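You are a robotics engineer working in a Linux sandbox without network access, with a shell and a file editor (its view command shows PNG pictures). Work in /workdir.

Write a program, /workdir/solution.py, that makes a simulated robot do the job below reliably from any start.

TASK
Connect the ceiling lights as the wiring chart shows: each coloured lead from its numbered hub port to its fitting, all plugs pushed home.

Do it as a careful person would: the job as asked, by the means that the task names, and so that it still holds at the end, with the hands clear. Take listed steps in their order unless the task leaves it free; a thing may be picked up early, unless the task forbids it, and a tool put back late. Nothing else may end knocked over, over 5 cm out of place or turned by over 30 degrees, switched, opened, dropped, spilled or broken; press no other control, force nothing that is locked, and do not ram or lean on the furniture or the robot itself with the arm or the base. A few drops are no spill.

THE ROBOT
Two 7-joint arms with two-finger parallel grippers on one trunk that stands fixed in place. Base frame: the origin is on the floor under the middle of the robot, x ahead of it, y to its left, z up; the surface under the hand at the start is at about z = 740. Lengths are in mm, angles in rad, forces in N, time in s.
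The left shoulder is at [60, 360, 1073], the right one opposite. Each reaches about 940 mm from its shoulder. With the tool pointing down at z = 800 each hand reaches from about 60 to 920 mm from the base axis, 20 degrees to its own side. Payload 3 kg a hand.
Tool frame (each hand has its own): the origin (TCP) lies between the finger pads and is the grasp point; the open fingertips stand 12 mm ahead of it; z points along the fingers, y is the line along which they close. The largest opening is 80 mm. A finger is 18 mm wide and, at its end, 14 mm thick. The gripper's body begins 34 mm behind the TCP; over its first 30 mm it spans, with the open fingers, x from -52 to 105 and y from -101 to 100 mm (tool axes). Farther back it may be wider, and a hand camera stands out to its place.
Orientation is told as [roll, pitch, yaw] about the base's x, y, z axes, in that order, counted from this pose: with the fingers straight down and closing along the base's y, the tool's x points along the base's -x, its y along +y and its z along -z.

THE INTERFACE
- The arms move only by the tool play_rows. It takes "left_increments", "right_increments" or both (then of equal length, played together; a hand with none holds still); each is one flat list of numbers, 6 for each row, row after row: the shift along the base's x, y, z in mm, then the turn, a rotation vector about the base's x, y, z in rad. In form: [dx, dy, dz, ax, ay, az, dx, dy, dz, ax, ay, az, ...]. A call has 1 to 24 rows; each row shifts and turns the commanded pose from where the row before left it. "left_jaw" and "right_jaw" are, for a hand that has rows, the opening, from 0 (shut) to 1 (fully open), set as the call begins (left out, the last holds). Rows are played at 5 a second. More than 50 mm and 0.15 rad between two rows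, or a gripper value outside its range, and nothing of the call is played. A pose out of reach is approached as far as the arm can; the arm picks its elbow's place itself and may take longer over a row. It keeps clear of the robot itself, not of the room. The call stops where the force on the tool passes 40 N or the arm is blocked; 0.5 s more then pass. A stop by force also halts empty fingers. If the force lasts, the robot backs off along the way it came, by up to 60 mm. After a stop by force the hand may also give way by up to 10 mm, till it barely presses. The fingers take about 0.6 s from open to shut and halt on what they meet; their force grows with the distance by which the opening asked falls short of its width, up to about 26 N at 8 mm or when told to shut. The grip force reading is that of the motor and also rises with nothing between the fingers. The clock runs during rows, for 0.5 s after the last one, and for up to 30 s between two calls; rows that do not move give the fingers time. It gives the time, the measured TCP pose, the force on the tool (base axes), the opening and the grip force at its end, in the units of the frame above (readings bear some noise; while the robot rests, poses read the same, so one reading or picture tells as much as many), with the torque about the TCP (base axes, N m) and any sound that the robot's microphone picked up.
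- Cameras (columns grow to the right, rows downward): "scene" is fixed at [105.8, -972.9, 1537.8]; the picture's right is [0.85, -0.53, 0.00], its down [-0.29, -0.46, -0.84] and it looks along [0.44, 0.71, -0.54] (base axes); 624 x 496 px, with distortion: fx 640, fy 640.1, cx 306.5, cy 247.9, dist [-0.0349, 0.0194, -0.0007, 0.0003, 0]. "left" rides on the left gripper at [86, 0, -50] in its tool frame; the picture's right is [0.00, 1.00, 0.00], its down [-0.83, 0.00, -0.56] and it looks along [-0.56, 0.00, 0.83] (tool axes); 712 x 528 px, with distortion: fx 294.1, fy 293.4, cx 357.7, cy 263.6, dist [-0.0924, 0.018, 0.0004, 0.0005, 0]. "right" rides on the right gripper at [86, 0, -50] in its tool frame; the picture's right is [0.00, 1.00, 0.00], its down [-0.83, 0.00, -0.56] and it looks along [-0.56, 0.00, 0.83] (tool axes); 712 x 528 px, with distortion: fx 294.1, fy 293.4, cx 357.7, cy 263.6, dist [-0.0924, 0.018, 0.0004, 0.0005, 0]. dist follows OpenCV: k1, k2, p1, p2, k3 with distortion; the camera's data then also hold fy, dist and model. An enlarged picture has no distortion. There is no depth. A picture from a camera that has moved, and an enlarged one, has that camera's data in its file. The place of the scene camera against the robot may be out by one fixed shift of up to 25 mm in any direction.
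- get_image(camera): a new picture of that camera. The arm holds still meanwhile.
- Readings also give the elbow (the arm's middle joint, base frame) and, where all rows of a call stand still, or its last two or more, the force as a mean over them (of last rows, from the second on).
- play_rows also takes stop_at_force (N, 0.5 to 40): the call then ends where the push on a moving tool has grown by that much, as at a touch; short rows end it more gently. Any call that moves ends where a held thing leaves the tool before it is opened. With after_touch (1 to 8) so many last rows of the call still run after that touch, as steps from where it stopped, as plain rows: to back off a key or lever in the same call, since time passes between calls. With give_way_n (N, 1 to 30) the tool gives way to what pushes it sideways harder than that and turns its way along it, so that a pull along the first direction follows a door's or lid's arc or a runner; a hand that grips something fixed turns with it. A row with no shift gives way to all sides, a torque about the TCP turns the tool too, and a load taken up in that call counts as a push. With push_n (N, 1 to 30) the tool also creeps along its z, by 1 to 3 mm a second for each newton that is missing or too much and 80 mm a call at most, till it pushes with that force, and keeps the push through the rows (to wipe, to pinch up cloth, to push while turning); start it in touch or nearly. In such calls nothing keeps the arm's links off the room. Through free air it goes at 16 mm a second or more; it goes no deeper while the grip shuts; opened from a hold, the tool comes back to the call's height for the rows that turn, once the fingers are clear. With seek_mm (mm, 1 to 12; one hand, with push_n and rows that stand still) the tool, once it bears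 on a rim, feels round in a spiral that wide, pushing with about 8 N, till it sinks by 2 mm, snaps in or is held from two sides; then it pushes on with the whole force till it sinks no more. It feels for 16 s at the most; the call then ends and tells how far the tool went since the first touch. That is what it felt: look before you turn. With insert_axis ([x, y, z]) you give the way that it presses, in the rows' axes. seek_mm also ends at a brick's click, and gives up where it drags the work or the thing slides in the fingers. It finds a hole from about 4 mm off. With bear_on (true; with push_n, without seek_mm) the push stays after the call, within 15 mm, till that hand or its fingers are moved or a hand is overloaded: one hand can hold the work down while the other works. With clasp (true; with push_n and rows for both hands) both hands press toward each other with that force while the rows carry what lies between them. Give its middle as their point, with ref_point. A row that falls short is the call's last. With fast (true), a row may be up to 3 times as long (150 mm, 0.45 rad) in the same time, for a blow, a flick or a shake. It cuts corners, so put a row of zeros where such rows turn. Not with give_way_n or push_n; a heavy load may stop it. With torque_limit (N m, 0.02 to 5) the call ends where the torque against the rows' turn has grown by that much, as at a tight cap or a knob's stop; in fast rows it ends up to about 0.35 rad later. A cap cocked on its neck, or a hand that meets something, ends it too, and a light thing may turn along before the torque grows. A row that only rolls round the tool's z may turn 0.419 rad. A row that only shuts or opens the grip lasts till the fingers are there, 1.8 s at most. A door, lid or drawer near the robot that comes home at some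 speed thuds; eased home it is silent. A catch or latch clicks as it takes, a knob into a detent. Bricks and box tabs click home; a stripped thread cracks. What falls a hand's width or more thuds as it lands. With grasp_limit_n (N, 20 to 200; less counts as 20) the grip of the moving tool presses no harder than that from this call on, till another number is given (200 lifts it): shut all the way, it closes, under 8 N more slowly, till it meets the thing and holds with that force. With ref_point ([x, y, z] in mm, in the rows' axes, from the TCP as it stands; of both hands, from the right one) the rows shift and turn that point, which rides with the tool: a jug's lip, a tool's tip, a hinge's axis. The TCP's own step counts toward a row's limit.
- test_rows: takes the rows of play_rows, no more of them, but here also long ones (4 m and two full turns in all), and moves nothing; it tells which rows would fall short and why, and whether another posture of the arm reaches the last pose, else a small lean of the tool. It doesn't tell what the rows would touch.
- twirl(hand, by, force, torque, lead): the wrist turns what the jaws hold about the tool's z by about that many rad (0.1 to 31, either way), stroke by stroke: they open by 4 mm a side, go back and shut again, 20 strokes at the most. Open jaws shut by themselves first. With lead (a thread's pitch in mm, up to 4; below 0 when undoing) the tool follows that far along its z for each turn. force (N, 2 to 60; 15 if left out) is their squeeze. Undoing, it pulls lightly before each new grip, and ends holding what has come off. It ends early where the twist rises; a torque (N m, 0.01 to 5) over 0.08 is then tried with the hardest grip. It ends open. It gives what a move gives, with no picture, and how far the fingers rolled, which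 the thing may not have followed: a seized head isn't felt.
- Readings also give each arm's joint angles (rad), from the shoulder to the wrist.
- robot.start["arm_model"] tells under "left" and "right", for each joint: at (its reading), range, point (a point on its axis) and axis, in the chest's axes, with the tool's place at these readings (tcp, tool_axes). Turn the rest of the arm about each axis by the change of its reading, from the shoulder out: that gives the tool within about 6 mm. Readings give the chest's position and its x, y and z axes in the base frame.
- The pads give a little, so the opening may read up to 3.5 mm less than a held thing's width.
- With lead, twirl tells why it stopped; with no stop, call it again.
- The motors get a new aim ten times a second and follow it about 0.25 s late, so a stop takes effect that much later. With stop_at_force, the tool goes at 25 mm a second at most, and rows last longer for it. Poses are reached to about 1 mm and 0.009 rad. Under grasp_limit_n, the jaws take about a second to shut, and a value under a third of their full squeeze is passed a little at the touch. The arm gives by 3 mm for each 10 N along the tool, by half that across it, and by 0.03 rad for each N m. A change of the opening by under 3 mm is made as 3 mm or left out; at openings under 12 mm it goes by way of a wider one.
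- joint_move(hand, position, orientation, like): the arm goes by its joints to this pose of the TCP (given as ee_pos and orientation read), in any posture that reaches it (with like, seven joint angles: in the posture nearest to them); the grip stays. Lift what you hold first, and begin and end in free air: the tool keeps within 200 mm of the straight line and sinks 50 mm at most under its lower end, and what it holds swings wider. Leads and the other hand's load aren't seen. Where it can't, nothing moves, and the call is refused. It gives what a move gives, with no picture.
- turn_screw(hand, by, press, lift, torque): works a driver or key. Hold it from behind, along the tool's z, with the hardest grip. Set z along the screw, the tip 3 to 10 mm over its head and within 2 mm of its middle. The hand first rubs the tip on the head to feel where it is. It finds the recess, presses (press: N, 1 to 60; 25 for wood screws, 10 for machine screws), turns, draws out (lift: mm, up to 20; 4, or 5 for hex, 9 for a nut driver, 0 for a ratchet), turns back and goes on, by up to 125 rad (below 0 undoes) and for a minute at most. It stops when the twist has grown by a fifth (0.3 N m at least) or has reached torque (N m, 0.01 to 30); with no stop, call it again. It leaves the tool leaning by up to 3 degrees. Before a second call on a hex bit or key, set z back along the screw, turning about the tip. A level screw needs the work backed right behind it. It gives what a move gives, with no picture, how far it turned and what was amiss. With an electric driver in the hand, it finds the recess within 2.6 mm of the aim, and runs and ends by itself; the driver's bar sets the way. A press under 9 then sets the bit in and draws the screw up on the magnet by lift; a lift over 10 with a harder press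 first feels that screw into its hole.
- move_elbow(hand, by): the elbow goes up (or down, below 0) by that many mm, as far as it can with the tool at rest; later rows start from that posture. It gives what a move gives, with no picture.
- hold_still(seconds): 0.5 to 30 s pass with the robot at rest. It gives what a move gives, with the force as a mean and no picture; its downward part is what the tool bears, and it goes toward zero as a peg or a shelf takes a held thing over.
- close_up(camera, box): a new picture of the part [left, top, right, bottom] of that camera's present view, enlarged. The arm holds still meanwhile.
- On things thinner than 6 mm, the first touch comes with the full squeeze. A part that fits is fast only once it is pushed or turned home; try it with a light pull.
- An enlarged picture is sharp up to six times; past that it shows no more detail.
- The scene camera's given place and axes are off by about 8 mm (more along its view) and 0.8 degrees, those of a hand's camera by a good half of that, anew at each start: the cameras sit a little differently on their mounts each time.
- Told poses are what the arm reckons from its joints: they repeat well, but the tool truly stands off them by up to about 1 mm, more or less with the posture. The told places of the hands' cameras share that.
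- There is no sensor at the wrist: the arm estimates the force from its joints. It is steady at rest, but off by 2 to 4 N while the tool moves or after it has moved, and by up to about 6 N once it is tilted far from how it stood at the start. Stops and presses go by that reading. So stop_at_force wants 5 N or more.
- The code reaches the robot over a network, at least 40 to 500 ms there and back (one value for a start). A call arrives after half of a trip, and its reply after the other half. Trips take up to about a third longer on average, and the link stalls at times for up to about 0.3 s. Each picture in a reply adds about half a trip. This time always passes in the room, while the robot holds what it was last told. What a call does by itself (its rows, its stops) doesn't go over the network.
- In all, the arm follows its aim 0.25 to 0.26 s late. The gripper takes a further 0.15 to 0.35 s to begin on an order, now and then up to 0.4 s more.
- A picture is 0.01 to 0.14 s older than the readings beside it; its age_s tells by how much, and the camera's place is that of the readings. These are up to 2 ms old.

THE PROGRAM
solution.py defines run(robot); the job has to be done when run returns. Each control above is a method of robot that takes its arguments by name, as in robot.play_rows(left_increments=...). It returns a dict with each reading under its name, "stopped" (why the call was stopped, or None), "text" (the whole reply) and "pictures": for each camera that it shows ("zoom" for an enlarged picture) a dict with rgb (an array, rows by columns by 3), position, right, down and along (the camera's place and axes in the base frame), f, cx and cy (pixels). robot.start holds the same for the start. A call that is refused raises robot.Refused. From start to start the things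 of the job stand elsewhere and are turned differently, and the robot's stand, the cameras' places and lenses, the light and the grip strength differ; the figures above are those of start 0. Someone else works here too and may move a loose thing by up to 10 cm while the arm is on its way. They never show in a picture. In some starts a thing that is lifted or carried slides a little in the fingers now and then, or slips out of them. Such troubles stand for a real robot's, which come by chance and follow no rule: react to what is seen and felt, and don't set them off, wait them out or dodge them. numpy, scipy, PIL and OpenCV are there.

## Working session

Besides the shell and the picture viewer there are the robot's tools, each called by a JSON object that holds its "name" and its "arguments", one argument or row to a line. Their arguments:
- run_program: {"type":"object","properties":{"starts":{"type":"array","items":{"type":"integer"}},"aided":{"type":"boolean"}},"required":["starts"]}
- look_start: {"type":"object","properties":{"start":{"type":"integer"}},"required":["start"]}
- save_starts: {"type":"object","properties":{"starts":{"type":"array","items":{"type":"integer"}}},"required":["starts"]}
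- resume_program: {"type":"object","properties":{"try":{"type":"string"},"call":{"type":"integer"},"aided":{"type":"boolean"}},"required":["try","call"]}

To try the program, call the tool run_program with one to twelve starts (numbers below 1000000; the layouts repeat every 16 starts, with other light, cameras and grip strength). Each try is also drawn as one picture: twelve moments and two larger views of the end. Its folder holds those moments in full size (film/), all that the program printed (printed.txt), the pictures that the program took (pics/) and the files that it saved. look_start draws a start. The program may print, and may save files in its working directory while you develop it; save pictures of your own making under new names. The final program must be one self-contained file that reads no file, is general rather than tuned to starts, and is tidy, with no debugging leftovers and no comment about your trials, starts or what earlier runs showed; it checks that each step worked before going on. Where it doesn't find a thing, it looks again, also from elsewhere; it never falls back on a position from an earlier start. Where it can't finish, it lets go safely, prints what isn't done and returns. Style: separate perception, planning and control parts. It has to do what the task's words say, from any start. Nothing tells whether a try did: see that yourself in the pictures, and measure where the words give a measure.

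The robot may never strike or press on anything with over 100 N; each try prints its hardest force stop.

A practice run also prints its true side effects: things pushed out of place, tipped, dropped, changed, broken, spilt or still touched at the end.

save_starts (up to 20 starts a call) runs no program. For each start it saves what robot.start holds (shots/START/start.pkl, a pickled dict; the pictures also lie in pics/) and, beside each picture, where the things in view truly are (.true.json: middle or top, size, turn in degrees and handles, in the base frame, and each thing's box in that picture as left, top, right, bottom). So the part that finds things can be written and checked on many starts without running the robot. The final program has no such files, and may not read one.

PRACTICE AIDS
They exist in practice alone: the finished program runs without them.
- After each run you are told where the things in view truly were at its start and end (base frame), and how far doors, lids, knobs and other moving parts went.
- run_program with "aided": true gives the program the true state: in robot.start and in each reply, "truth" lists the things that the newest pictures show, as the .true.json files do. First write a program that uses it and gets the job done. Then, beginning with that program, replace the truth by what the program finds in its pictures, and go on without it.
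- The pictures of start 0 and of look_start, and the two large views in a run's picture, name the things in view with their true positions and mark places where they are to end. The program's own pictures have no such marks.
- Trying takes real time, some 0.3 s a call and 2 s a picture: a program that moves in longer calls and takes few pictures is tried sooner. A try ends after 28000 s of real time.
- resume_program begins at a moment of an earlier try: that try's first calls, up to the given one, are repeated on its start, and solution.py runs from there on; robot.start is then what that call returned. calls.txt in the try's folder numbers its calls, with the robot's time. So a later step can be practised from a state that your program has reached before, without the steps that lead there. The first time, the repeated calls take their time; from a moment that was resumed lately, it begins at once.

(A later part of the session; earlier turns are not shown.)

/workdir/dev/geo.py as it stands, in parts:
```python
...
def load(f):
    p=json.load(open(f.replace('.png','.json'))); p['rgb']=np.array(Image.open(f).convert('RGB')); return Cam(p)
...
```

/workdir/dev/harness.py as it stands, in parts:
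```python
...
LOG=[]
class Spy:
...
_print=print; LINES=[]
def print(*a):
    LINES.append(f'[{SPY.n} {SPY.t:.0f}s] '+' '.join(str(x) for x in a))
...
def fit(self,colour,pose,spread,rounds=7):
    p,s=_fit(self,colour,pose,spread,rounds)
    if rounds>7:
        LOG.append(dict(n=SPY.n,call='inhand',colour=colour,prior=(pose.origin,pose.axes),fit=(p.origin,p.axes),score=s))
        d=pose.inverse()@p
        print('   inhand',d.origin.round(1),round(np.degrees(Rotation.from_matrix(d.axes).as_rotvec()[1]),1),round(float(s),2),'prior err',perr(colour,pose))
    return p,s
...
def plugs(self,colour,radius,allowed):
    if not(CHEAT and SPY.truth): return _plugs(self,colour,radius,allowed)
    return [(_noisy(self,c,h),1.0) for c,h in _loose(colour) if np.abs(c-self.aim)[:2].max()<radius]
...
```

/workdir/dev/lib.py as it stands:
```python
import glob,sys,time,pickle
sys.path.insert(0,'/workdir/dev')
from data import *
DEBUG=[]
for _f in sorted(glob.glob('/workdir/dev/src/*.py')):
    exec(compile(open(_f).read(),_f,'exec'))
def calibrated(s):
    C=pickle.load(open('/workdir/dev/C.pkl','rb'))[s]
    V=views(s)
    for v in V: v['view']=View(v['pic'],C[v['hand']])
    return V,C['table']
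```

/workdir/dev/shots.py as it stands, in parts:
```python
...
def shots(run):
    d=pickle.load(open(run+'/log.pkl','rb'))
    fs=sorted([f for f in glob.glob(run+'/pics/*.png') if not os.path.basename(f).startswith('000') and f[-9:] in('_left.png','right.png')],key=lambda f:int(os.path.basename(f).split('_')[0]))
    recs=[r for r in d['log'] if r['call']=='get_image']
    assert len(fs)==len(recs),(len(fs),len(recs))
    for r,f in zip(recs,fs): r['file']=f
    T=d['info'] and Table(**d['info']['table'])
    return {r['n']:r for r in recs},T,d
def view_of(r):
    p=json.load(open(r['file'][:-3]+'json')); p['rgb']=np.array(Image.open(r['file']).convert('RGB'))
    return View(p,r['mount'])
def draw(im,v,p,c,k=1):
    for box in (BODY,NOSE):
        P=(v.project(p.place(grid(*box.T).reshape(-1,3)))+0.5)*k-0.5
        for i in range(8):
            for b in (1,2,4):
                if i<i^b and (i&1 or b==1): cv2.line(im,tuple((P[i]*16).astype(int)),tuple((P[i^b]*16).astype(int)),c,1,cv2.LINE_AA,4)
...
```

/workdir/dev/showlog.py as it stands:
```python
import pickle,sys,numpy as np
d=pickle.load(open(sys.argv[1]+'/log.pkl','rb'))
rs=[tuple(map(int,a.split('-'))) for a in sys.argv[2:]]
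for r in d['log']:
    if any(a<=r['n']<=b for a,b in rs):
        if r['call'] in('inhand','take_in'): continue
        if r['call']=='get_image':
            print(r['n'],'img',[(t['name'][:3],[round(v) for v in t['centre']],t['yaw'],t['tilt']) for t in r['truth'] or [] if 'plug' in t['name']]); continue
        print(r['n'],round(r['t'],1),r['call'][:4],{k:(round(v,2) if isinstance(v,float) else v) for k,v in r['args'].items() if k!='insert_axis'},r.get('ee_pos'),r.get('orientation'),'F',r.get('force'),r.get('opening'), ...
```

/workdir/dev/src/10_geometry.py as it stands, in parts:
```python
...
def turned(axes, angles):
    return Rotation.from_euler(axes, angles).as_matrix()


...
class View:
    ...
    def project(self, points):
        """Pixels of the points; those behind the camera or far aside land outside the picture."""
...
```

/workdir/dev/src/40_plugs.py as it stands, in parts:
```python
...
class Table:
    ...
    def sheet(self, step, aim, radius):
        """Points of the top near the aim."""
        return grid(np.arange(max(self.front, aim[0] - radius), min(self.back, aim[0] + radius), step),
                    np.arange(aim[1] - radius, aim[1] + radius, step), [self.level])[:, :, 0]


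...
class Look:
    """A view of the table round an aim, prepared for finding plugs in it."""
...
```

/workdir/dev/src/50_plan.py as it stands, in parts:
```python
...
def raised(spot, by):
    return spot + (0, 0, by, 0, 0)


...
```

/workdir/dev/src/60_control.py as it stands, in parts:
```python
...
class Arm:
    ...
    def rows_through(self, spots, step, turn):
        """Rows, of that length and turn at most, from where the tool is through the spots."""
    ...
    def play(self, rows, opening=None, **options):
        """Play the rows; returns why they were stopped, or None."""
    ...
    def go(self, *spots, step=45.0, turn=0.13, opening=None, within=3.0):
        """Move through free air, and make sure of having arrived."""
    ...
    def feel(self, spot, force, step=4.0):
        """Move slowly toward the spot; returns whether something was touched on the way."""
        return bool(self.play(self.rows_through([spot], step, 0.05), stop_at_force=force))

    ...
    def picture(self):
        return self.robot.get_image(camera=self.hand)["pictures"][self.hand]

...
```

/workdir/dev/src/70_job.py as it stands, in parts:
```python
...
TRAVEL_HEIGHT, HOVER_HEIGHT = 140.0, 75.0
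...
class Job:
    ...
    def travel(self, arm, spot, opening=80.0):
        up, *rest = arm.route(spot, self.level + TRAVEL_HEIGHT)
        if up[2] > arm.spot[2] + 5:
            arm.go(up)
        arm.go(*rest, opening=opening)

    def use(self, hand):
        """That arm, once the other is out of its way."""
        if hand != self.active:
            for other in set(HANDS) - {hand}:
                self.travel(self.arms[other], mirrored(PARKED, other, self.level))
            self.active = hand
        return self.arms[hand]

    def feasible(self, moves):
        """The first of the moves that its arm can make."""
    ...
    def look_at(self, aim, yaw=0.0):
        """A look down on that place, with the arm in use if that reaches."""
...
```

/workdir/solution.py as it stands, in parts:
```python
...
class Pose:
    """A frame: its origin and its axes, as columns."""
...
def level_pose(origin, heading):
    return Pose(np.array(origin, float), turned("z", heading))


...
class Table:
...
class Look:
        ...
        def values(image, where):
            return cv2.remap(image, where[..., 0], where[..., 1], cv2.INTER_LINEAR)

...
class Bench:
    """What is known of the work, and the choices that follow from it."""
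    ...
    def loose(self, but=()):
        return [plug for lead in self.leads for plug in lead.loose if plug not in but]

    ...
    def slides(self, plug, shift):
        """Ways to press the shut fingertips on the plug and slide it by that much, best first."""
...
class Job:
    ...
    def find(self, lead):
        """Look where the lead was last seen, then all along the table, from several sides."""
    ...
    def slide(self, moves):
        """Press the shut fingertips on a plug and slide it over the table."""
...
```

View /workdir/v/a.png

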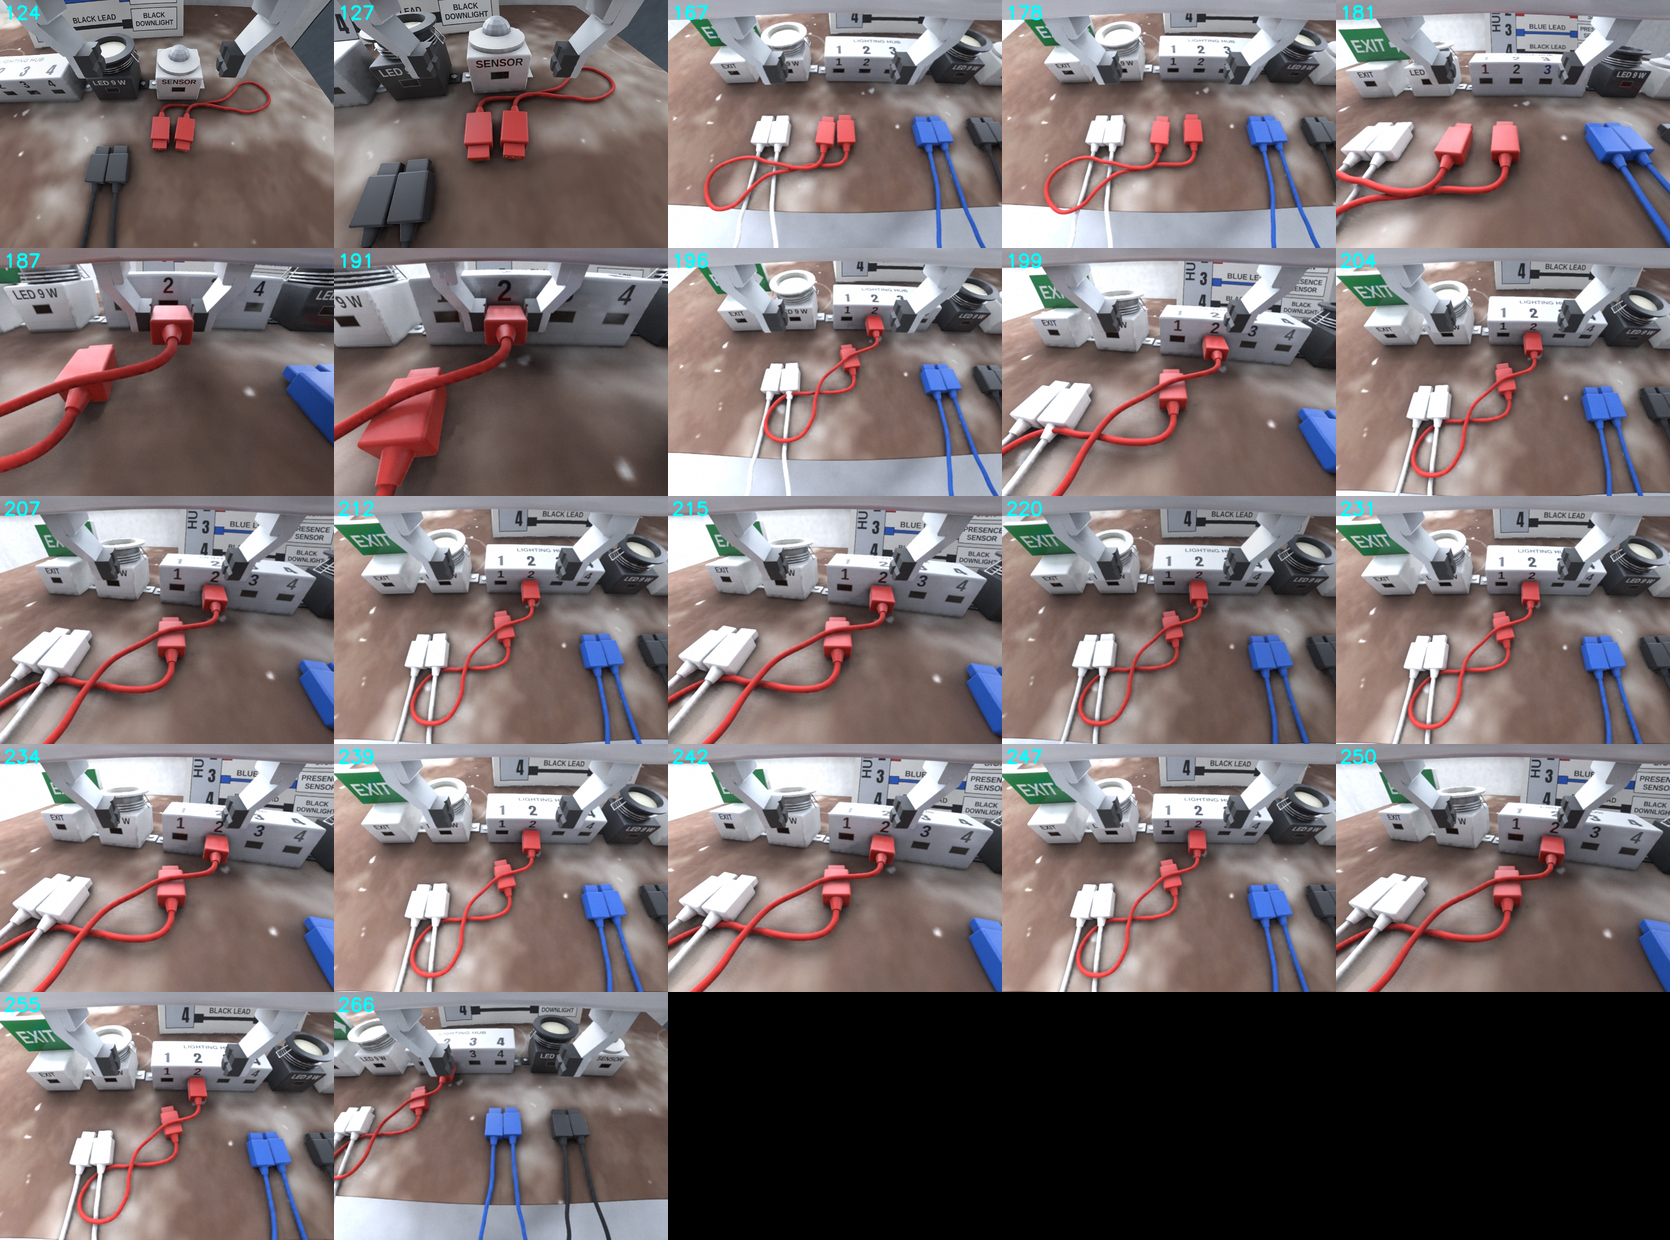

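View /workdir/v/b.png

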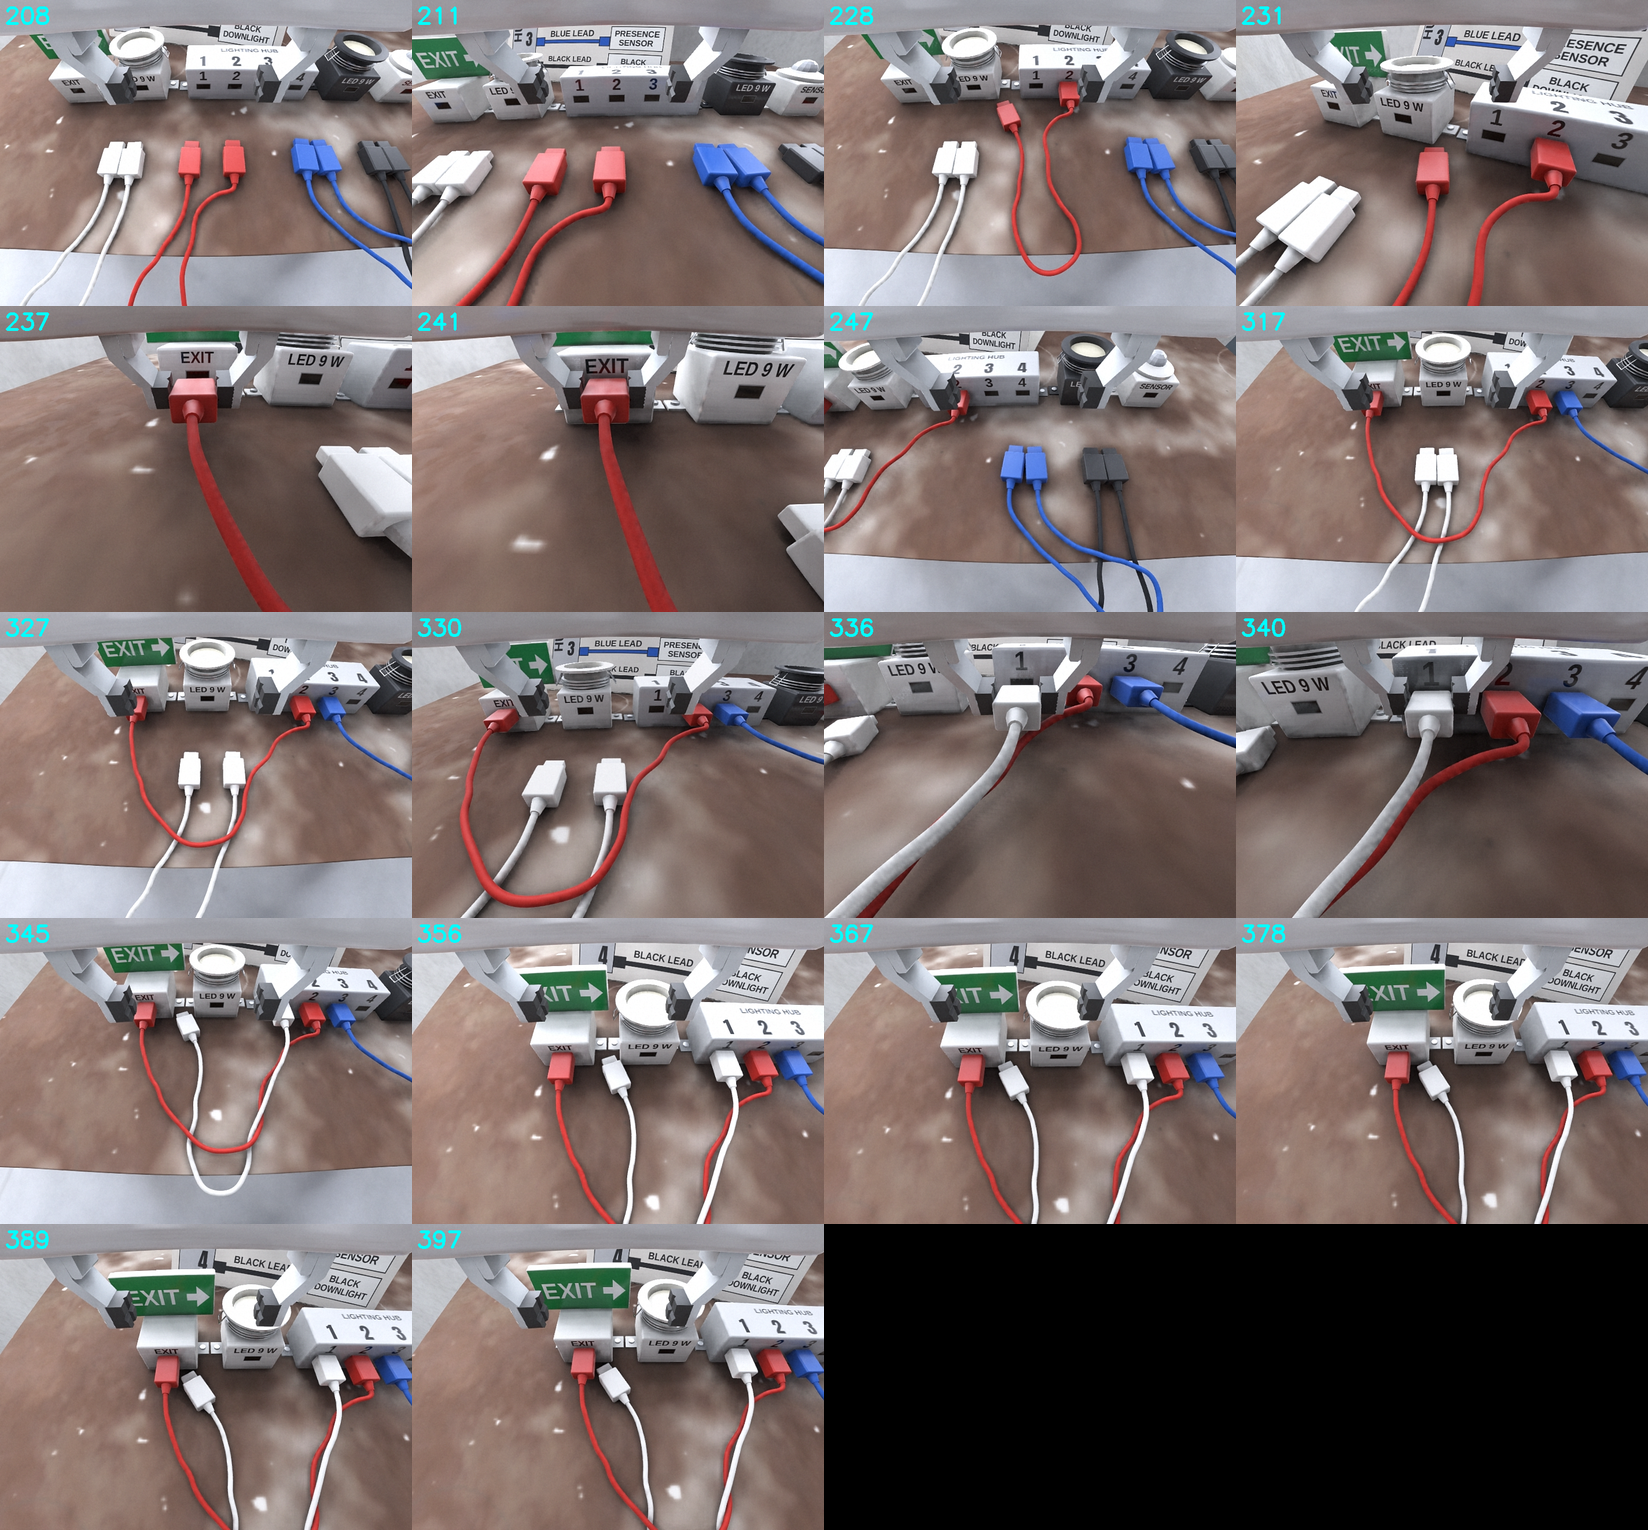

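View /workdir/v/c.png

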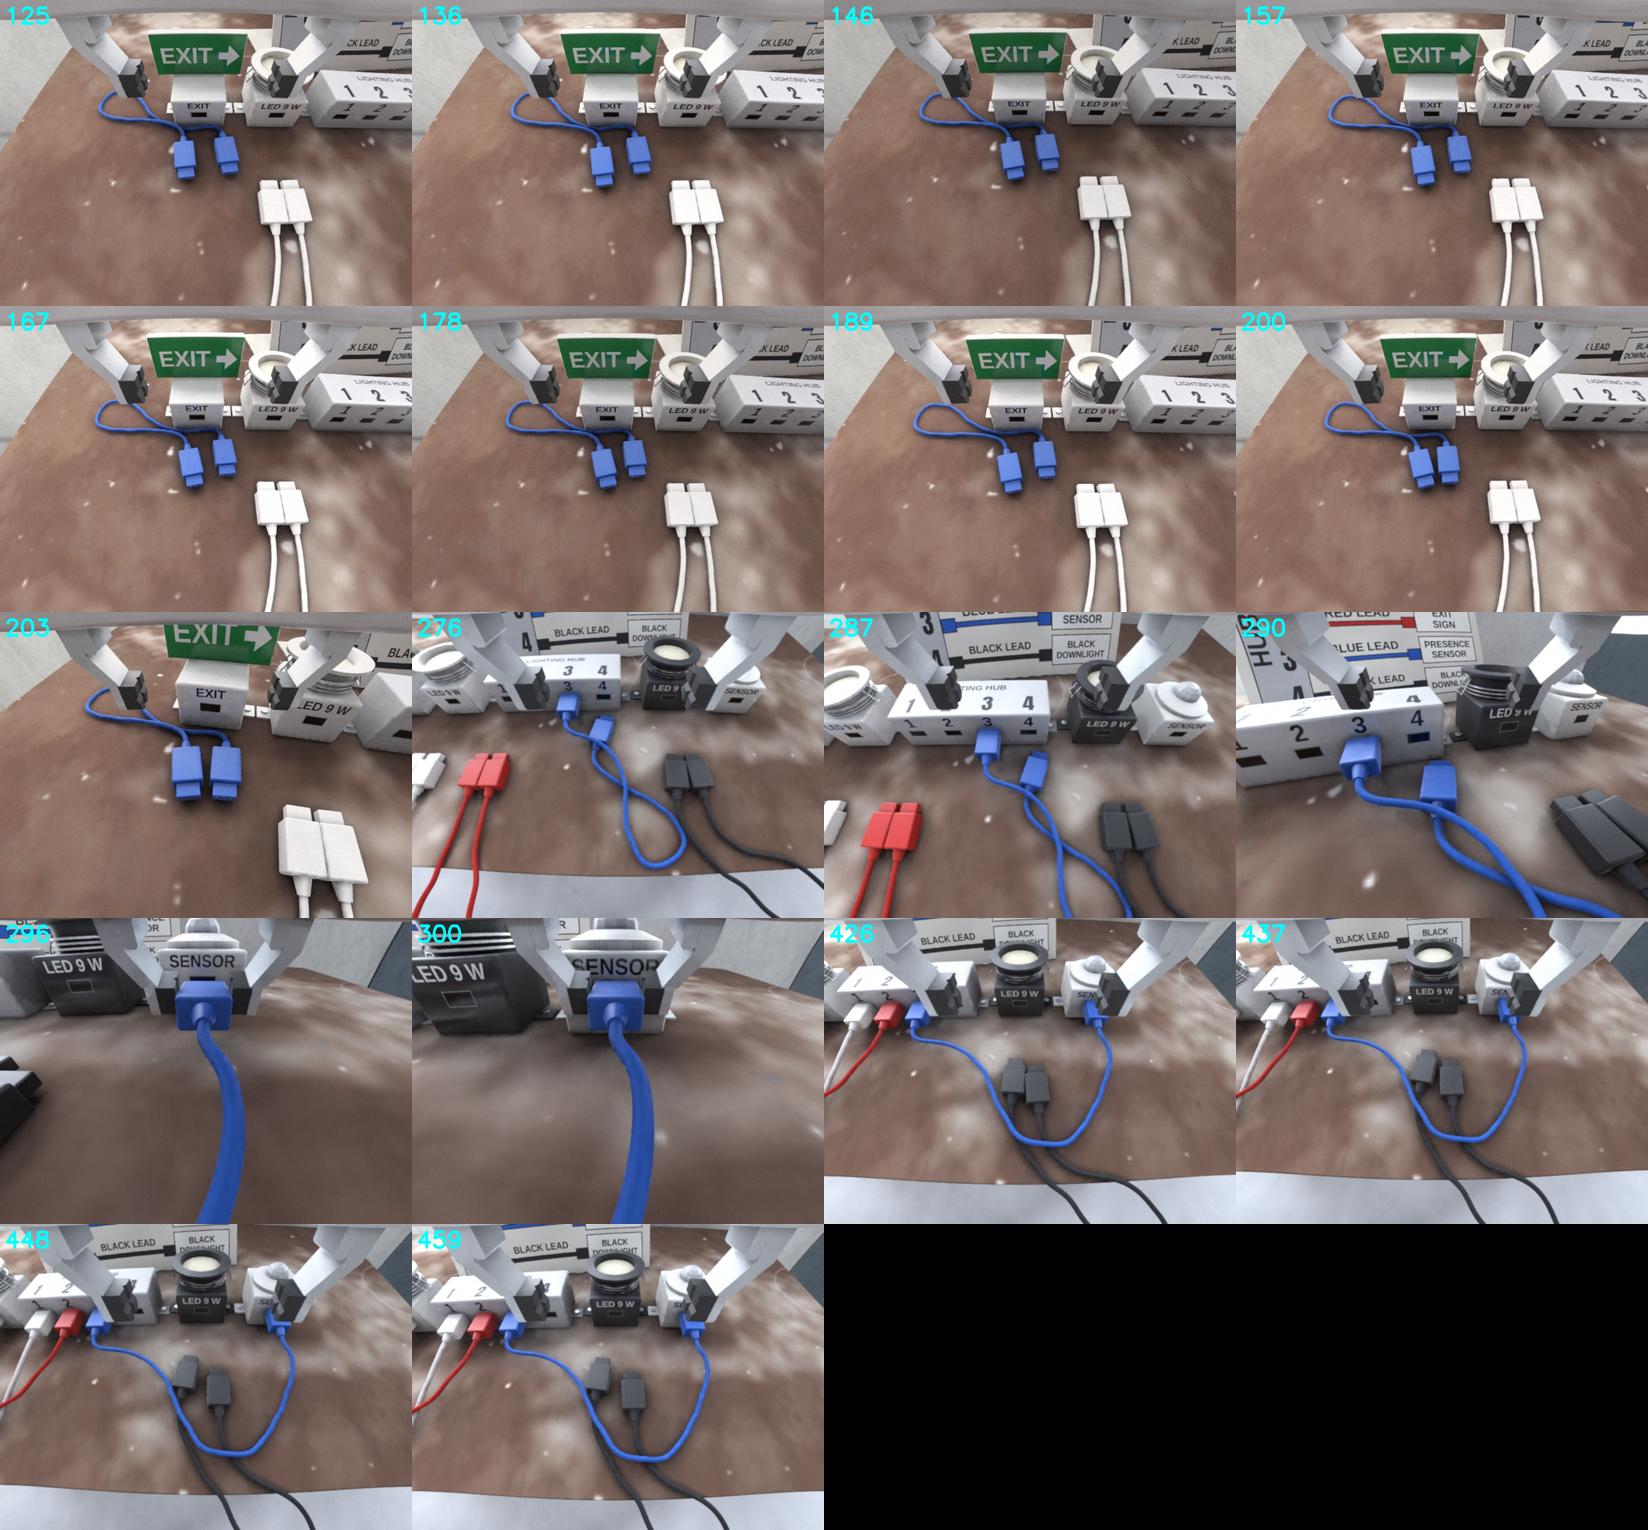

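```bash
cd /workdir/dev; cat > expbase.py <<'E'

def restore(robot,run_dir,seated=()):
    global SPY
    SPY=Spy(robot); d=pickle.load(open('/workdir/runs/'+run_dir+'/log.pkl','rb')); I=d['info']
    job=Job(SPY)
    for r in d['log']:
        if r['call']=='get_image' and r['n']>40: job.arms[r['hand']].mount=r['mount']
    T=Table(**I['table']); job.level=T.level
    S={k.replace('port ',''):level_pose(*v) for k,v in I['sockets'].items()}
    job.bench=Bench(T,S,Pose(*I['board']),dict(white=('1','white downlight'),red=('2','exit sign'),blue=('3','presence sensor'),black=('4','black downlight')))
    L={l.colour:l for l in job.bench.leads}
    for l in L.values(): l.seated={k for k in l.sockets if k in seated}
    return job,L
def state(colour): return [([round(v) for v in t['centre']],t['yaw'],t['tilt'],t['foot_top_z'][1]) for t in SPY.truth if t['name']==colour+' plug']
def run(robot):
    try: experiment(robot)
    except Exception: print(traceback.format_exc())
    b=SPY.job.bench
    info=dict(table=vars(b.table),sockets={k:(p.origin,p.heading) for l in b.leads for k,p in l.sockets.items()},board=(b.fixtures[0][0].origin,b.fixtures[0][0].axes))
    pickle.dump(dict(log=LOG,info=info),open('log.pkl','wb')); open('lines.txt','w').write('\n'.join(LINES)+'\n')
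    _print('\n'.join(l for l in LINES if '!!' not in l and 'inhand' not in l))
E
cat > exp.sh <<'E'
#!/bin/bash
cd /workdir/dev; cat src/*.py harness.py expbase.py $1 > ../solution.py
E
chmod +x exp.sh
cat > e1.py <<'E'
def experiment(robot):
    job,L=restore(robot,'013_start25',['port 1','port 2','port 3','exit sign','presence sensor'])
    l=L['white']; job.find(l); print(state('white'))
    for sh in [(-45,-10,0),(-70,-20,0),(-70,0,0),(0,-50,0),(50,0,0)]:
        job.slide(job.bench.slides(l.loose[0],np.array(sh,float))); job.find(l); print(sh,state('white'))
E
./exp.sh e1.py; sed -n 342,346p ../runs/013_start25/calls.txt
```

```text
342 555.2 s play_rows
343 556.3 s play_rows
344 558.0 s play_rows
345 558.1 s get_image
346 558.5 s test_rows
```

{"name": "resume_program", "arguments": {
  "try": "013_start25",
  "call": 344,
  "aided": true
}}

```text
start 25: the program ran to its end; ended at 626 s after 49 calls; force stops 0; side effects: none; picture: runs/014_start25/film.png
truly, at the start (base frame, mm): white lead middle [660.0, -302.0, 744.0]; white plug middle [668.0, -144.0, 749.0], turned 21.0 degrees; white plug middle [614.0, -165.0, 749.0], turned 21.0 degrees; red lead middle [846.0, -401.0, 744.0]; red plug middle [726.0, -308.0, 749.0], turned 77.0 degrees; red plug middle [716.0, -365.0, 749.0], turned 79.0 degrees; blue lead middle [795.0, 373.0, 744.0]; blue plug middle [674.0, 417.0, 749.0], turned 55.0 degrees; blue plug middle [640.0, 370.0, 749.0], turned 55.0 degrees; black lead middle [621.0, 253.0, 744.0]; black plug middle [669.0, 107.0, 749.0], turned -151.0 degrees; black plug middle [720.0, 135.0, 749.0], turned -151.0 degrees
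truly, at the end (base frame, mm): white lead middle [612.0, 160.0, 750.0]; white plug middle [761.0, 78.0, 770.0], turned -91.0 degrees; white plug middle [751.0, 221.0, 749.0], turned -67.0 degrees; red lead middle [635.0, 175.0, 756.0]; red plug middle [761.0, 26.0, 770.0], turned -90.0 degrees; red plug middle [761.0, 297.0, 770.0], turned -90.0 degrees; blue lead middle [632.0, -176.0, 758.0]; blue plug middle [761.0, -297.0, 770.0], turned -90.0 degrees; blue plug middle [761.0, -26.0, 770.0], turned -90.0 degrees; black lead middle [502.0, -192.0, 735.0]; black plug middle [652.0, -207.0, 749.0], turned -89.0 degrees; black plug middle [652.0, -178.0, 749.0], turned -91.0 degrees; wiring chart middle [1042.0, 93.0, 873.0], turned -107.0 degrees
[5 563s] [([761, 78, 771], -90.0, 88, 780.0), ([751, 232, 749], -68.0, 90, 758.0)]
[16 578s] (-45, -10, 0) [([761, 78, 771], -91.0, 89, 780.0), ([758, 236, 749], -66.0, 90, 758.0)]
[27 595s] (-70, -20, 0) [([761, 78, 770], -91.0, 89, 780.0), ([751, 240, 749], -64.0, 90, 758.0)]
[38 611s] (-70, 0, 0) [([761, 78, 770], -91.0, 89, 780.0), ([740, 267, 749], -55.0, 90, 758.0)]
[49 626s] (0, -50, 0) [([761, 78, 770], -91.0, 89, 780.0), ([751, 221, 749], -67.0, 90, 758.0)]
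[49 626s] Traceback (most recent call last):
  File "solution.py", line 1315, in run
    try: experiment(robot)
         ~~~~~~~~~~^^^^^^^
  File "solution.py", line 1325, in experiment
    job.slide(job.bench.slides(l.loose[0],np.array(sh,float))); job.find(l); print(sh,state('white'))
    ~~~~~~~~~^^^^^^^^^^^^^^^^^^^^^^^^^^^^^^^^^^^^^^^^^^^^^^^^^
  File "solution.py", line 1065, in slide
    move = self.feasible(moves)
  File "solution.py", line 982, in feasible
    raise Trouble("neither arm can make the move")
<run_path>.Trouble: neither arm can make the move
```

```bash
cd /workdir/dev; cat > e1.py <<'E'
def experiment(robot):
    job,L=restore(robot,'013_start25',['port 1','port 2','port 3','exit sign','presence sensor'])
    l=L['white']; job.find(l); print(state('white'))
    for sh,hold in [((-90,-20,0),0),((-130,-20,0),20)]:
        move=job.feasible(job.bench.slides(l.loose[0],np.array(sh,float))); arm=job.arms[move.hand]
        job.travel(arm, raised(move.start, HOVER_HEIGHT), opening=0.0)
        arm.go(raised(move.start, 12), step=20.0, within=1.5)
        arm.feel(raised(move.start, -5), force=6, step=1.5)
        for k in range(3):
            rows = arm.rows_through([arm.spot + (move.end - move.start)/3], 7.0, 0.1)
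            print(arm.play([np.zeros(6)] * 2 + rows, push_n=6)); arm.picture(); print(arm.spot.round(2),state('white'),arm.reply[arm.hand+'_force'])
        if hold: SPY.hold_still(seconds=hold)
        for k in range(2):
            arm.go(raised(arm.spot, 3), step=1.0); arm.picture(); print(arm.spot.round(2),state('white'))
        job.find(l); print(sh,state('white'))
E
./exp.sh e1.py
```

```text
(no output)
```

{"name": "resume_program", "arguments": {
  "try": "013_start25",
  "call": 344,
  "aided": true
}}

```text
start 25: the program ran to its end; ended at 628 s after 43 calls; force stops 0; side effects: none; picture: runs/015_start25/film.png
truly, at the start (base frame, mm): white lead middle [660.0, -302.0, 744.0]; white plug middle [668.0, -144.0, 749.0], turned 21.0 degrees; white plug middle [614.0, -165.0, 749.0], turned 21.0 degrees; red lead middle [846.0, -401.0, 744.0]; red plug middle [726.0, -308.0, 749.0], turned 77.0 degrees; red plug middle [716.0, -365.0, 749.0], turned 79.0 degrees; blue lead middle [795.0, 373.0, 744.0]; blue plug middle [674.0, 417.0, 749.0], turned 55.0 degrees; blue plug middle [640.0, 370.0, 749.0], turned 55.0 degrees; black lead middle [621.0, 253.0, 744.0]; black plug middle [669.0, 107.0, 749.0], turned -151.0 degrees; black plug middle [720.0, 135.0, 749.0], turned -151.0 degrees
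truly, at the end (base frame, mm): white lead middle [574.0, 106.0, 748.0]; white plug middle [761.0, 78.0, 770.0], turned -91.0 degrees; white plug middle [635.0, 248.0, 749.0], turned -34.0 degrees; red lead middle [633.0, 178.0, 758.0]; red plug middle [761.0, 26.0, 770.0], turned -90.0 degrees; red plug middle [761.0, 297.0, 770.0], turned -90.0 degrees; blue lead middle [632.0, -176.0, 758.0]; blue plug middle [761.0, -297.0, 770.0], turned -90.0 degrees; blue plug middle [761.0, -26.0, 770.0], turned -90.0 degrees; black lead middle [502.0, -192.0, 735.0]; black plug middle [652.0, -207.0, 749.0], turned -89.0 degrees; black plug middle [652.0, -178.0, 749.0], turned -91.0 degrees; wiring chart middle [1042.0, 93.0, 873.0], turned -107.0 degrees
[5 563s] [([761, 78, 771], -90.0, 88, 780.0), ([751, 232, 749], -68.0, 90, 758.0)]
[10 572s] None
[11 572s] [7.223e+02 2.234e+02 7.733e+02 0.000e+00 5.100e-01] [([761, 78, 771], -91.0, 89, 780.0), ([727, 226, 749], -68.0, 90, 758.0)] [2.6, -0.8, 13.8]
[12 574s] None
[13 574s] [6.932e+02 2.159e+02 7.732e+02 0.000e+00 5.100e-01] [([761, 78, 770], -91.0, 89, 780.0), ([699, 219, 749], -68.0, 90, 758.0)] [2.7, 1.7, 14.1]
[14 577s] None
[15 577s] [6.637e+02 2.099e+02 7.732e+02 0.000e+00 5.100e-01] [([761, 78, 770], -91.0, 89, 780.0), ([669, 213, 749], -68.0, 90, 758.0)] [3.8, -0.5, 14.7]
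[19 581s] [6.642e+02 2.104e+02 7.752e+02 1.000e-02 5.100e-01] [([761, 78, 770], -91.0, 89, 780.0), ([753, 241, 749], -63.0, 90, 758.0)]
[21 582s] [6.637e+02 2.099e+02 7.784e+02 0.000e+00 5.200e-01] [([761, 78, 770], -91.0, 89, 780.0), ([753, 241, 749], -63.0, 90, 758.0)]
[24 586s] (-90, -20, 0) [([761, 78, 770], -91.0, 89, 780.0), ([753, 241, 749], -63.0, 90, 758.0)]
[29 595s] None
[30 595s] [ 7.128e+02  2.311e+02  7.732e+02 -0.000e+00  5.000e-01] [([761, 78, 770], -91.0, 89, 780.0), ([717, 234, 749], -63.0, 90, 758.0)] [2.4, -0.9, 13.6]
[31 597s] None
[32 597s] [ 6.699e+02  2.244e+02  7.732e+02 -0.000e+00  5.000e-01] [([761, 78, 770], -91.0, 89, 780.0), ([674, 227, 749], -63.0, 90, 758.0)] [2.4, -1.2, 13.4]
[33 600s] None
[34 600s] [ 6.256e+02  2.165e+02  7.731e+02 -0.000e+00  5.000e-01] [([761, 78, 770], -91.0, 89, 780.0), ([630, 219, 749], -63.0, 90, 758.0)] [2.5, -0.3, 15.8]
[38 623s] [6.244e+02 2.168e+02 7.732e+02 0.000e+00 5.000e-01] [([761, 78, 770], -91.0, 89, 780.0), ([629, 221, 749], -60.0, 90, 758.0)]
[40 625s] [6.239e+02 2.176e+02 7.739e+02 0.000e+00 5.000e-01] [([761, 78, 770], -91.0, 89, 780.0), ([635, 248, 749], -34.0, 90, 758.0)]
[43 628s] (-130, -20, 0) [([761, 78, 770], -91.0, 89, 780.0), ([635, 248, 749], -34.0, 90, 758.0)]
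```

```bash
cd /workdir/dev; cat > e1.py <<'E'
def experiment(robot):
    job,L=restore(robot,'013_start25',['port 1','port 2','port 3','exit sign','presence sensor'])
    l=L['white']; job.find(l); print(state('white'))
    for goal,hold in [((680,210),20),((620,200),0),((680,210),0),((680,170),20),((640,170),8),((690,170),8),((640,170),20)]:
        sh=np.r_[np.array(goal)-l.loose[0].origin[:2],0]
        move=job.feasible(job.bench.slides(l.loose[0],sh)); arm=job.arms[move.hand]
        job.travel(arm, raised(move.start, HOVER_HEIGHT), opening=0.0)
        arm.go(raised(move.start, 12), step=20.0, within=1.5)
        arm.feel(raised(move.start, -5), force=6, step=1.5)
        rows = arm.rows_through([arm.spot + (move.end - move.start)], 7.0, 0.1)
        arm.play([np.zeros(6)] * 2 + rows, push_n=6); arm.picture(); print(goal,hold,state('white')[1:])
        if hold: SPY.hold_still(seconds=hold)
        arm.go(raised(arm.spot, 20), step=3.0)
        job.find(l); print('      ->',state('white')[1:])
E
./exp.sh e1.py
```

```text
(no output)
```

{"name": "resume_program", "arguments": {
  "try": "013_start25",
  "call": 344,
  "aided": true
}}

```text
start 25: the program ran to its end; ended at 601 s after 18 calls; force stops 0; side effects: none; picture: runs/016_start25/film.png
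truly, at the start (base frame, mm): white lead middle [660.0, -302.0, 744.0]; white plug middle [668.0, -144.0, 749.0], turned 21.0 degrees; white plug middle [614.0, -165.0, 749.0], turned 21.0 degrees; red lead middle [846.0, -401.0, 744.0]; red plug middle [726.0, -308.0, 749.0], turned 77.0 degrees; red plug middle [716.0, -365.0, 749.0], turned 79.0 degrees; blue lead middle [795.0, 373.0, 744.0]; blue plug middle [674.0, 417.0, 749.0], turned 55.0 degrees; blue plug middle [640.0, 370.0, 749.0], turned 55.0 degrees; black lead middle [621.0, 253.0, 744.0]; black plug middle [669.0, 107.0, 749.0], turned -151.0 degrees; black plug middle [720.0, 135.0, 749.0], turned -151.0 degrees
truly, at the end (base frame, mm): white lead middle [618.0, 166.0, 750.0]; white plug middle [761.0, 78.0, 770.0], turned -91.0 degrees; white plug middle [762.0, 231.0, 749.0], turned -67.0 degrees; red lead middle [636.0, 176.0, 755.0]; red plug middle [761.0, 26.0, 770.0], turned -90.0 degrees; red plug middle [761.0, 297.0, 770.0], turned -90.0 degrees; blue lead middle [632.0, -176.0, 758.0]; blue plug middle [761.0, -297.0, 770.0], turned -90.0 degrees; blue plug middle [761.0, -26.0, 770.0], turned -90.0 degrees; black lead middle [502.0, -192.0, 735.0]; black plug middle [652.0, -207.0, 749.0], turned -89.0 degrees; black plug middle [652.0, -178.0, 749.0], turned -91.0 degrees; wiring chart middle [1042.0, 93.0, 873.0], turned -107.0 degrees
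[5 563s] [([761, 78, 771], -90.0, 88, 780.0), ([751, 232, 749], -68.0, 90, 758.0)]
[12 574s] (680, 210) 20 [([690, 210, 749], -68.0, 90, 758.0)]
[18 601s]       -> [([762, 231, 749], -67.0, 90, 758.0)]
[18 601s] Traceback (most recent call last):
  File "solution.py", line 1315, in run
    try: experiment(robot)
         ~~~~~~~~~~^^^^^^^
  File "solution.py", line 1326, in experiment
    move=job.feasible(job.bench.slides(l.loose[0],sh)); arm=job.arms[move.hand]
  File "solution.py", line 982, in feasible
    raise Trouble("neither arm can make the move")
<run_path>.Trouble: neither arm can make the move
```

```bash
cd /workdir/dev; cat > e2.py <<'E'
def experiment(robot):
    job,L=restore(robot,'012_start17',[])
    l=L['red']; arm=job.use('left')
    def look():
        job.look_at(np.array([650,50,0])); S=sorted(state('red'),key=lambda s:s[0][1]); print('   ',S); return S
    S=look()
    for k,d in [(0,1),(0,-1),(1,1),(1,-1)]:
        c=S[k][0]; top=S[k][3]
        if top<764: print('flat'); continue
        sp=np.array([c[0]-6,c[1],top+12,0,0.])
        job.travel(arm, raised(sp, 50), opening=0.0); arm.go(raised(sp, 10), step=20.0, within=1.5)
        arm.feel(raised(sp, -12), force=5, step=1.5); print(k,d,arm.spot.round(1))
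        rows = arm.rows_through([arm.spot + (0,35*d,0,0,0)], 3.0, 0.1)
        print(arm.play([np.zeros(6)] * 2 + rows, push_n=5)); arm.picture(); print('  held',arm.spot.round(1),sorted(state('red'),key=lambda s:s[0][1]))
        arm.go(raised(arm.spot, 24), step=2.0)
        S=look()
E
./exp.sh e2.py; python ../dev/showlog.py ../runs/012_start17 227-250 | cut -c1-260
```

```text
227 img [('whi', [656, 175, 749], -85.0, 90), ('whi', [649, 207, 749], -92.0, 90), ('red', [648, 69, 756], -81.0, 107), ('red', [656, 100, 749], -90.0, 90), ('blu', [654, -96, 750], -87.0, 88), ('blu', [654, -67, 749], -91.0, 90), ('bla', [656, -206, 749], -89
228 419.1 test {} None None F None None None   
229 421.8 play {'left_jaw': 0.0} [642.4, 63.3, 845.5] [0.003, -0.003, -0.002] F [-0.2, -2.8, -1.9] 0.0 19.3   
230 423.2 play {} [642.3, 63.2, 800.3] [-0.004, 0.0, -0.002] F [0.2, -2.4, -1.7] 0.0 19.5   
231 425.1 play {'stop_at_force': 9} [642.3, 62.3, 778.8] [-0.004, 0.0, -0.002] F [-0.6, -1.7, -0.7] 0.0 19.5   
232 427.8 play {'stop_at_force': 6} [643.2, 62.2, 770.1] [0.003, 0.002, 0.003] F [0.2, -1.1, -0.1] 0.0 19.1 stopped in row 9 (left hand): the force on the tool changed by as much as was asked; the commanded pose now li  
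233 429.9 play {'push_n': 6} [648.1, 31.0, 770.1] [0.003, 0.0, 0.005] F [0.6, 0.7, 5.9] 0.0 19.8   
234 431.1 play {} [646.4, 30.9, 796.1] [0.003, 0.002, 0.003] F [-0.2, -2.0, -2.6] 0.0 19.9   
235 432.1 play {} [648.4, 31.0, 799.9] [-0.007, 0.0, 0.004] F [0.2, -1.9, -0.9] 0.0 19.6   
236 433.2 play {} [648.2, 30.2, 881.1] [0.005, -0.003, 0.003] F [0.2, -1.6, -2.4] 0.0 19.6   
237 434.8 play {'left_jaw': 1.0} [632.3, 85.9, 895.2] [-0.003, 0.099, 0.002] F [0.3, -1.6, -1.7] 80.2 0.0   
238 img [('whi', [656, 175, 749], -85.0, 90), ('whi', [649, 207, 749], -92.0, 90), ('red', [649, 37, 756], -79.0, 107), ('red', [656, 101, 749], -88.0, 90), ('blu', [654, -96, 750], -87.0, 88), ('blu', [654, -67, 749], -91.0, 90), ('bla', [656, -206, 749], -89
239 434.8 test {} None None F None None None   
240 437.4 play {'left_jaw': 1.0} [635.7, 34.0, 834.0] [0.002, -0.299, 0.187] F [1.1, -3.0, -0.8] 80.2 0.0   
241 img [('whi', [656, 175, 749], -85.0, 90), ('whi', [649, 207, 749], -92.0, 90), ('red', [649, 37, 756], -79.0, 107), ('red', [656, 101, 749], -88.0, 90), ('blu', [654, -96, 750], -87.0, 88), ('blu', [654, -67, 749], -91.0, 90), ('bla', [656, -206, 749], -89
242 439.2 play {'left_jaw': 0.49} [635.5, 35.5, 797.2] [0.0, -0.299, 0.187] F [1.0, -1.3, -1.7] 38.8 0.1   
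243 441.9 play {'stop_at_force': 9} [635.2, 35.5, 758.7] [0.0, -0.299, 0.187] F [0.3, -3.0, -1.0] 38.8 0.0   
244 443.3 play {'left_jaw': 0.0} [635.2, 35.5, 758.7] [0.0, -0.299, 0.185] F [0.4, -2.8, -1.1] 17.5 25.0   
245 444.3 play {} [635.2, 35.5, 758.7] [0.0, -0.299, 0.185] F [0.4, -2.7, -1.0] 17.5 25.1   
246 445.3 play {'stop_at_force': 7} [635.3, 35.6, 757.9] [0.0, -0.299, 0.185] F [0.1, -3.1, -1.3] 17.5 24.8   
247 447.4 play {'left_jaw': 0.37} [635.3, 35.6, 757.8] [0.0, -0.299, 0.185] F [0.2, -3.4, -1.6] 29.6 0.1   
248 449.6 play {} [635.4, 35.9, 879.7] [0.0, -0.297, 0.185] F [0.2, -1.1, -0.4] 29.6 0.0   
249 451.4 play {'left_jaw': 1.0} [631.7, 69.5, 896.7] [-0.002, 0.1, 0.002] F [0.3, -3.7, -2.4] 80.2 0.0   
250 img [('whi', [656, 175, 749], -85.0, 90), ('whi', [649, 207, 749], -92.0, 90), ('red', [652, 27, 758], -15.0, 98), ('red', [652, 77, 755], -5.0, 92), ('blu', [654, -96, 750], -87.0, 88), ('blu', [654, -67, 749], -91.0, 90), ('bla', [656, -206, 749], -89.0,
```

{"name": "resume_program", "arguments": {
  "try": "012_start17",
  "call": 249,
  "aided": true
}}

```text
start 17: the program ran to its end; ended at 525 s after 42 calls; force stops 0; side effects: none; picture: runs/017_start17/film.png
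truly, at the start (base frame, mm): white lead middle [677.0, -289.0, 744.0]; white plug middle [694.0, -136.0, 749.0], turned 31.0 degrees; white plug middle [645.0, -166.0, 749.0], turned 32.0 degrees; red lead middle [843.0, -299.0, 785.0]; red plug middle [716.0, -315.0, 749.0], turned 109.0 degrees; red plug middle [735.0, -369.0, 749.0], turned 109.0 degrees; blue lead middle [842.0, 385.0, 744.0]; blue plug middle [716.0, 363.0, 749.0], turned 89.0 degrees; blue plug middle [715.0, 305.0, 749.0], turned 89.0 degrees; black lead middle [705.0, 142.0, 744.0]; black plug middle [678.0, -10.0, 749.0], turned -179.0 degrees; black plug middle [736.0, -9.0, 749.0], turned -179.0 degrees
truly, at the end (base frame, mm): white lead middle [531.0, 256.0, 741.0]; white plug middle [656.0, 175.0, 749.0], turned -85.0 degrees; white plug middle [649.0, 207.0, 749.0], turned -92.0 degrees; red lead middle [512.0, 43.0, 727.0]; red plug middle [634.0, 29.0, 759.0], turned -25.0 degrees; red plug middle [643.0, 47.0, 757.0], turned -22.0 degrees; blue lead middle [530.0, -140.0, 744.0]; blue plug middle [654.0, -96.0, 750.0], turned -87.0 degrees; blue plug middle [654.0, -67.0, 749.0], turned -91.0 degrees; black lead middle [504.0, -195.0, 735.0]; black plug middle [656.0, -206.0, 749.0], turned -89.0 degrees; black plug middle [652.0, -178.0, 749.0], turned -91.0 degrees; wiring chart middle [1008.0, -119.0, 873.0], turned -78.0 degrees
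[3 454s]     [([652, 27, 758], -15.0, 98, 775.0), ([652, 77, 755], -5.0, 92, 770.0)]
[6 461s] 0 1 [646.2  25.5 780.6  -0.   -0. ]
[7 464s] None
[8 464s]   held [646.3  59.2 780.4  -0.   -0. ] [([651, 61, 754], -83.0, 90, 768.0), ([651, 82, 754], -72.0, 90, 768.0)]
[13 472s]     [([649, 63, 755], -13.0, 92, 770.0), ([651, 83, 754], -90.0, 90, 768.0)]
[16 478s] 0 -1 [643.4  62.7 780.2   0.   -0. ]
[17 482s] None
[18 482s]   held [644.6  28.7 780.4   0.    0. ] [([650, 29, 754], 45.0, 90, 768.0), ([652, 50, 754], 72.0, 90, 768.0)]
[23 489s]     [([646, 28, 758], -21.0, 98, 775.0), ([651, 50, 756], -19.0, 95, 772.0)]
[26 496s] 1 1 [645.4  50.1 780.5  -0.   -0. ]
[27 499s] None
[28 499s]   held [645.9  82.6 780.4  -0.    0. ] [([644, 59, 754], -13.0, 90, 768.0), ([649, 79, 754], -106.0, 90, 768.0)]
[33 507s]     [([641, 61, 758], -14.0, 98, 775.0), ([646, 82, 757], -15.0, 96, 774.0)]
[36 514s] 1 -1 [640.7  81.2 780.5  -0.    0. ]
[37 518s] None
[38 518s]   held [641.7  47.9 780.6  -0.    0. ] [([638, 29, 754], -22.0, 90, 768.0), ([647, 49, 754], 60.0, 90, 768.0)]
[42 524s]     [([634, 29, 759], -25.0, 101, 777.0), ([643, 47, 757], -22.0, 98, 775.0)]
```

```bash
cd /workdir/dev; cat > t1.py <<'E'
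from shots import *
S,T,d=shots('/workdir/runs/012_start17')
ims=[];ims2=[]
for n in (227,238,241,250):
    r=S[n]; v=view_of(r)
    c,p,h=min([(c,p,h) for c,p,h,t in plugs(r['truth']) if c=='red'],key=lambda t:t[1][1])
    L=Look(v,T,p)
    R=[L.fit('red',Pose(p,turned('xyz',[ro,pi,0.1])),(2,2,2,.3,.15,.15),16) for ro in (-.6,0,.6,1.57) for pi in (-.25,0,.25)]
    q,s=max(R,key=lambda t:t[1]); print(n,p,s,q.origin-p,Rotation.from_matrix(q.axes).as_euler('xyz',degrees=True),sorted(round(float(x[1]),2) for x in R))
    k=4; im=cv2.resize(v.rgb,None,fx=k,fy=k,interpolation=cv2.INTER_CUBIC); im2=im.copy(); draw(im2,v,q,(0,255,0),k)
    u=(v.project(p)*k).astype(int); w=200 if n!=241 else 260
    cut=lambda im:cv2.resize(im[u[1]-w-40:u[1]+w-40,u[0]-w:u[0]+w],(400,400))
    ims.append(cut(im)); ims2.append(cut(im2))
sheet(ims+ims2,4,rot=True)
E
python t1.py
```

```text
227 [648.  69. 756.] 0.8440666337270994 [ 1.39 -1.25 -0.51] [-16.55 -17.91   9.32] [0.73, 0.84, 0.84, 0.84, 0.84, 0.84, 0.84, 0.84, 0.84, 0.84, 0.84, 0.84]
238 [649.  37. 756.] 0.8809531450271606 [0.75 0.12 1.25] [-179.87  -15.88   12.03] [0.85, 0.86, 0.87, 0.87, 0.87, 0.87, 0.87, 0.88, 0.88, 0.88, 0.88, 0.88]
241 [649.  37. 756.] 0.930690706041124 [ 0.03 -0.43  2.08] [  0.14 -15.7   11.59] [0.82, 0.82, 0.82, 0.83, 0.93, 0.93, 0.93, 0.93, 0.93, 0.93, 0.93, 0.93]
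250 [652.  27. 758.] 0.7442847955226898 [-1.46 -1.01  1.62] [ 80.56  13.44 -15.75] [0.58, 0.59, 0.62, 0.65, 0.69, 0.69, 0.69, 0.7, 0.72, 0.72, 0.73, 0.74]
```

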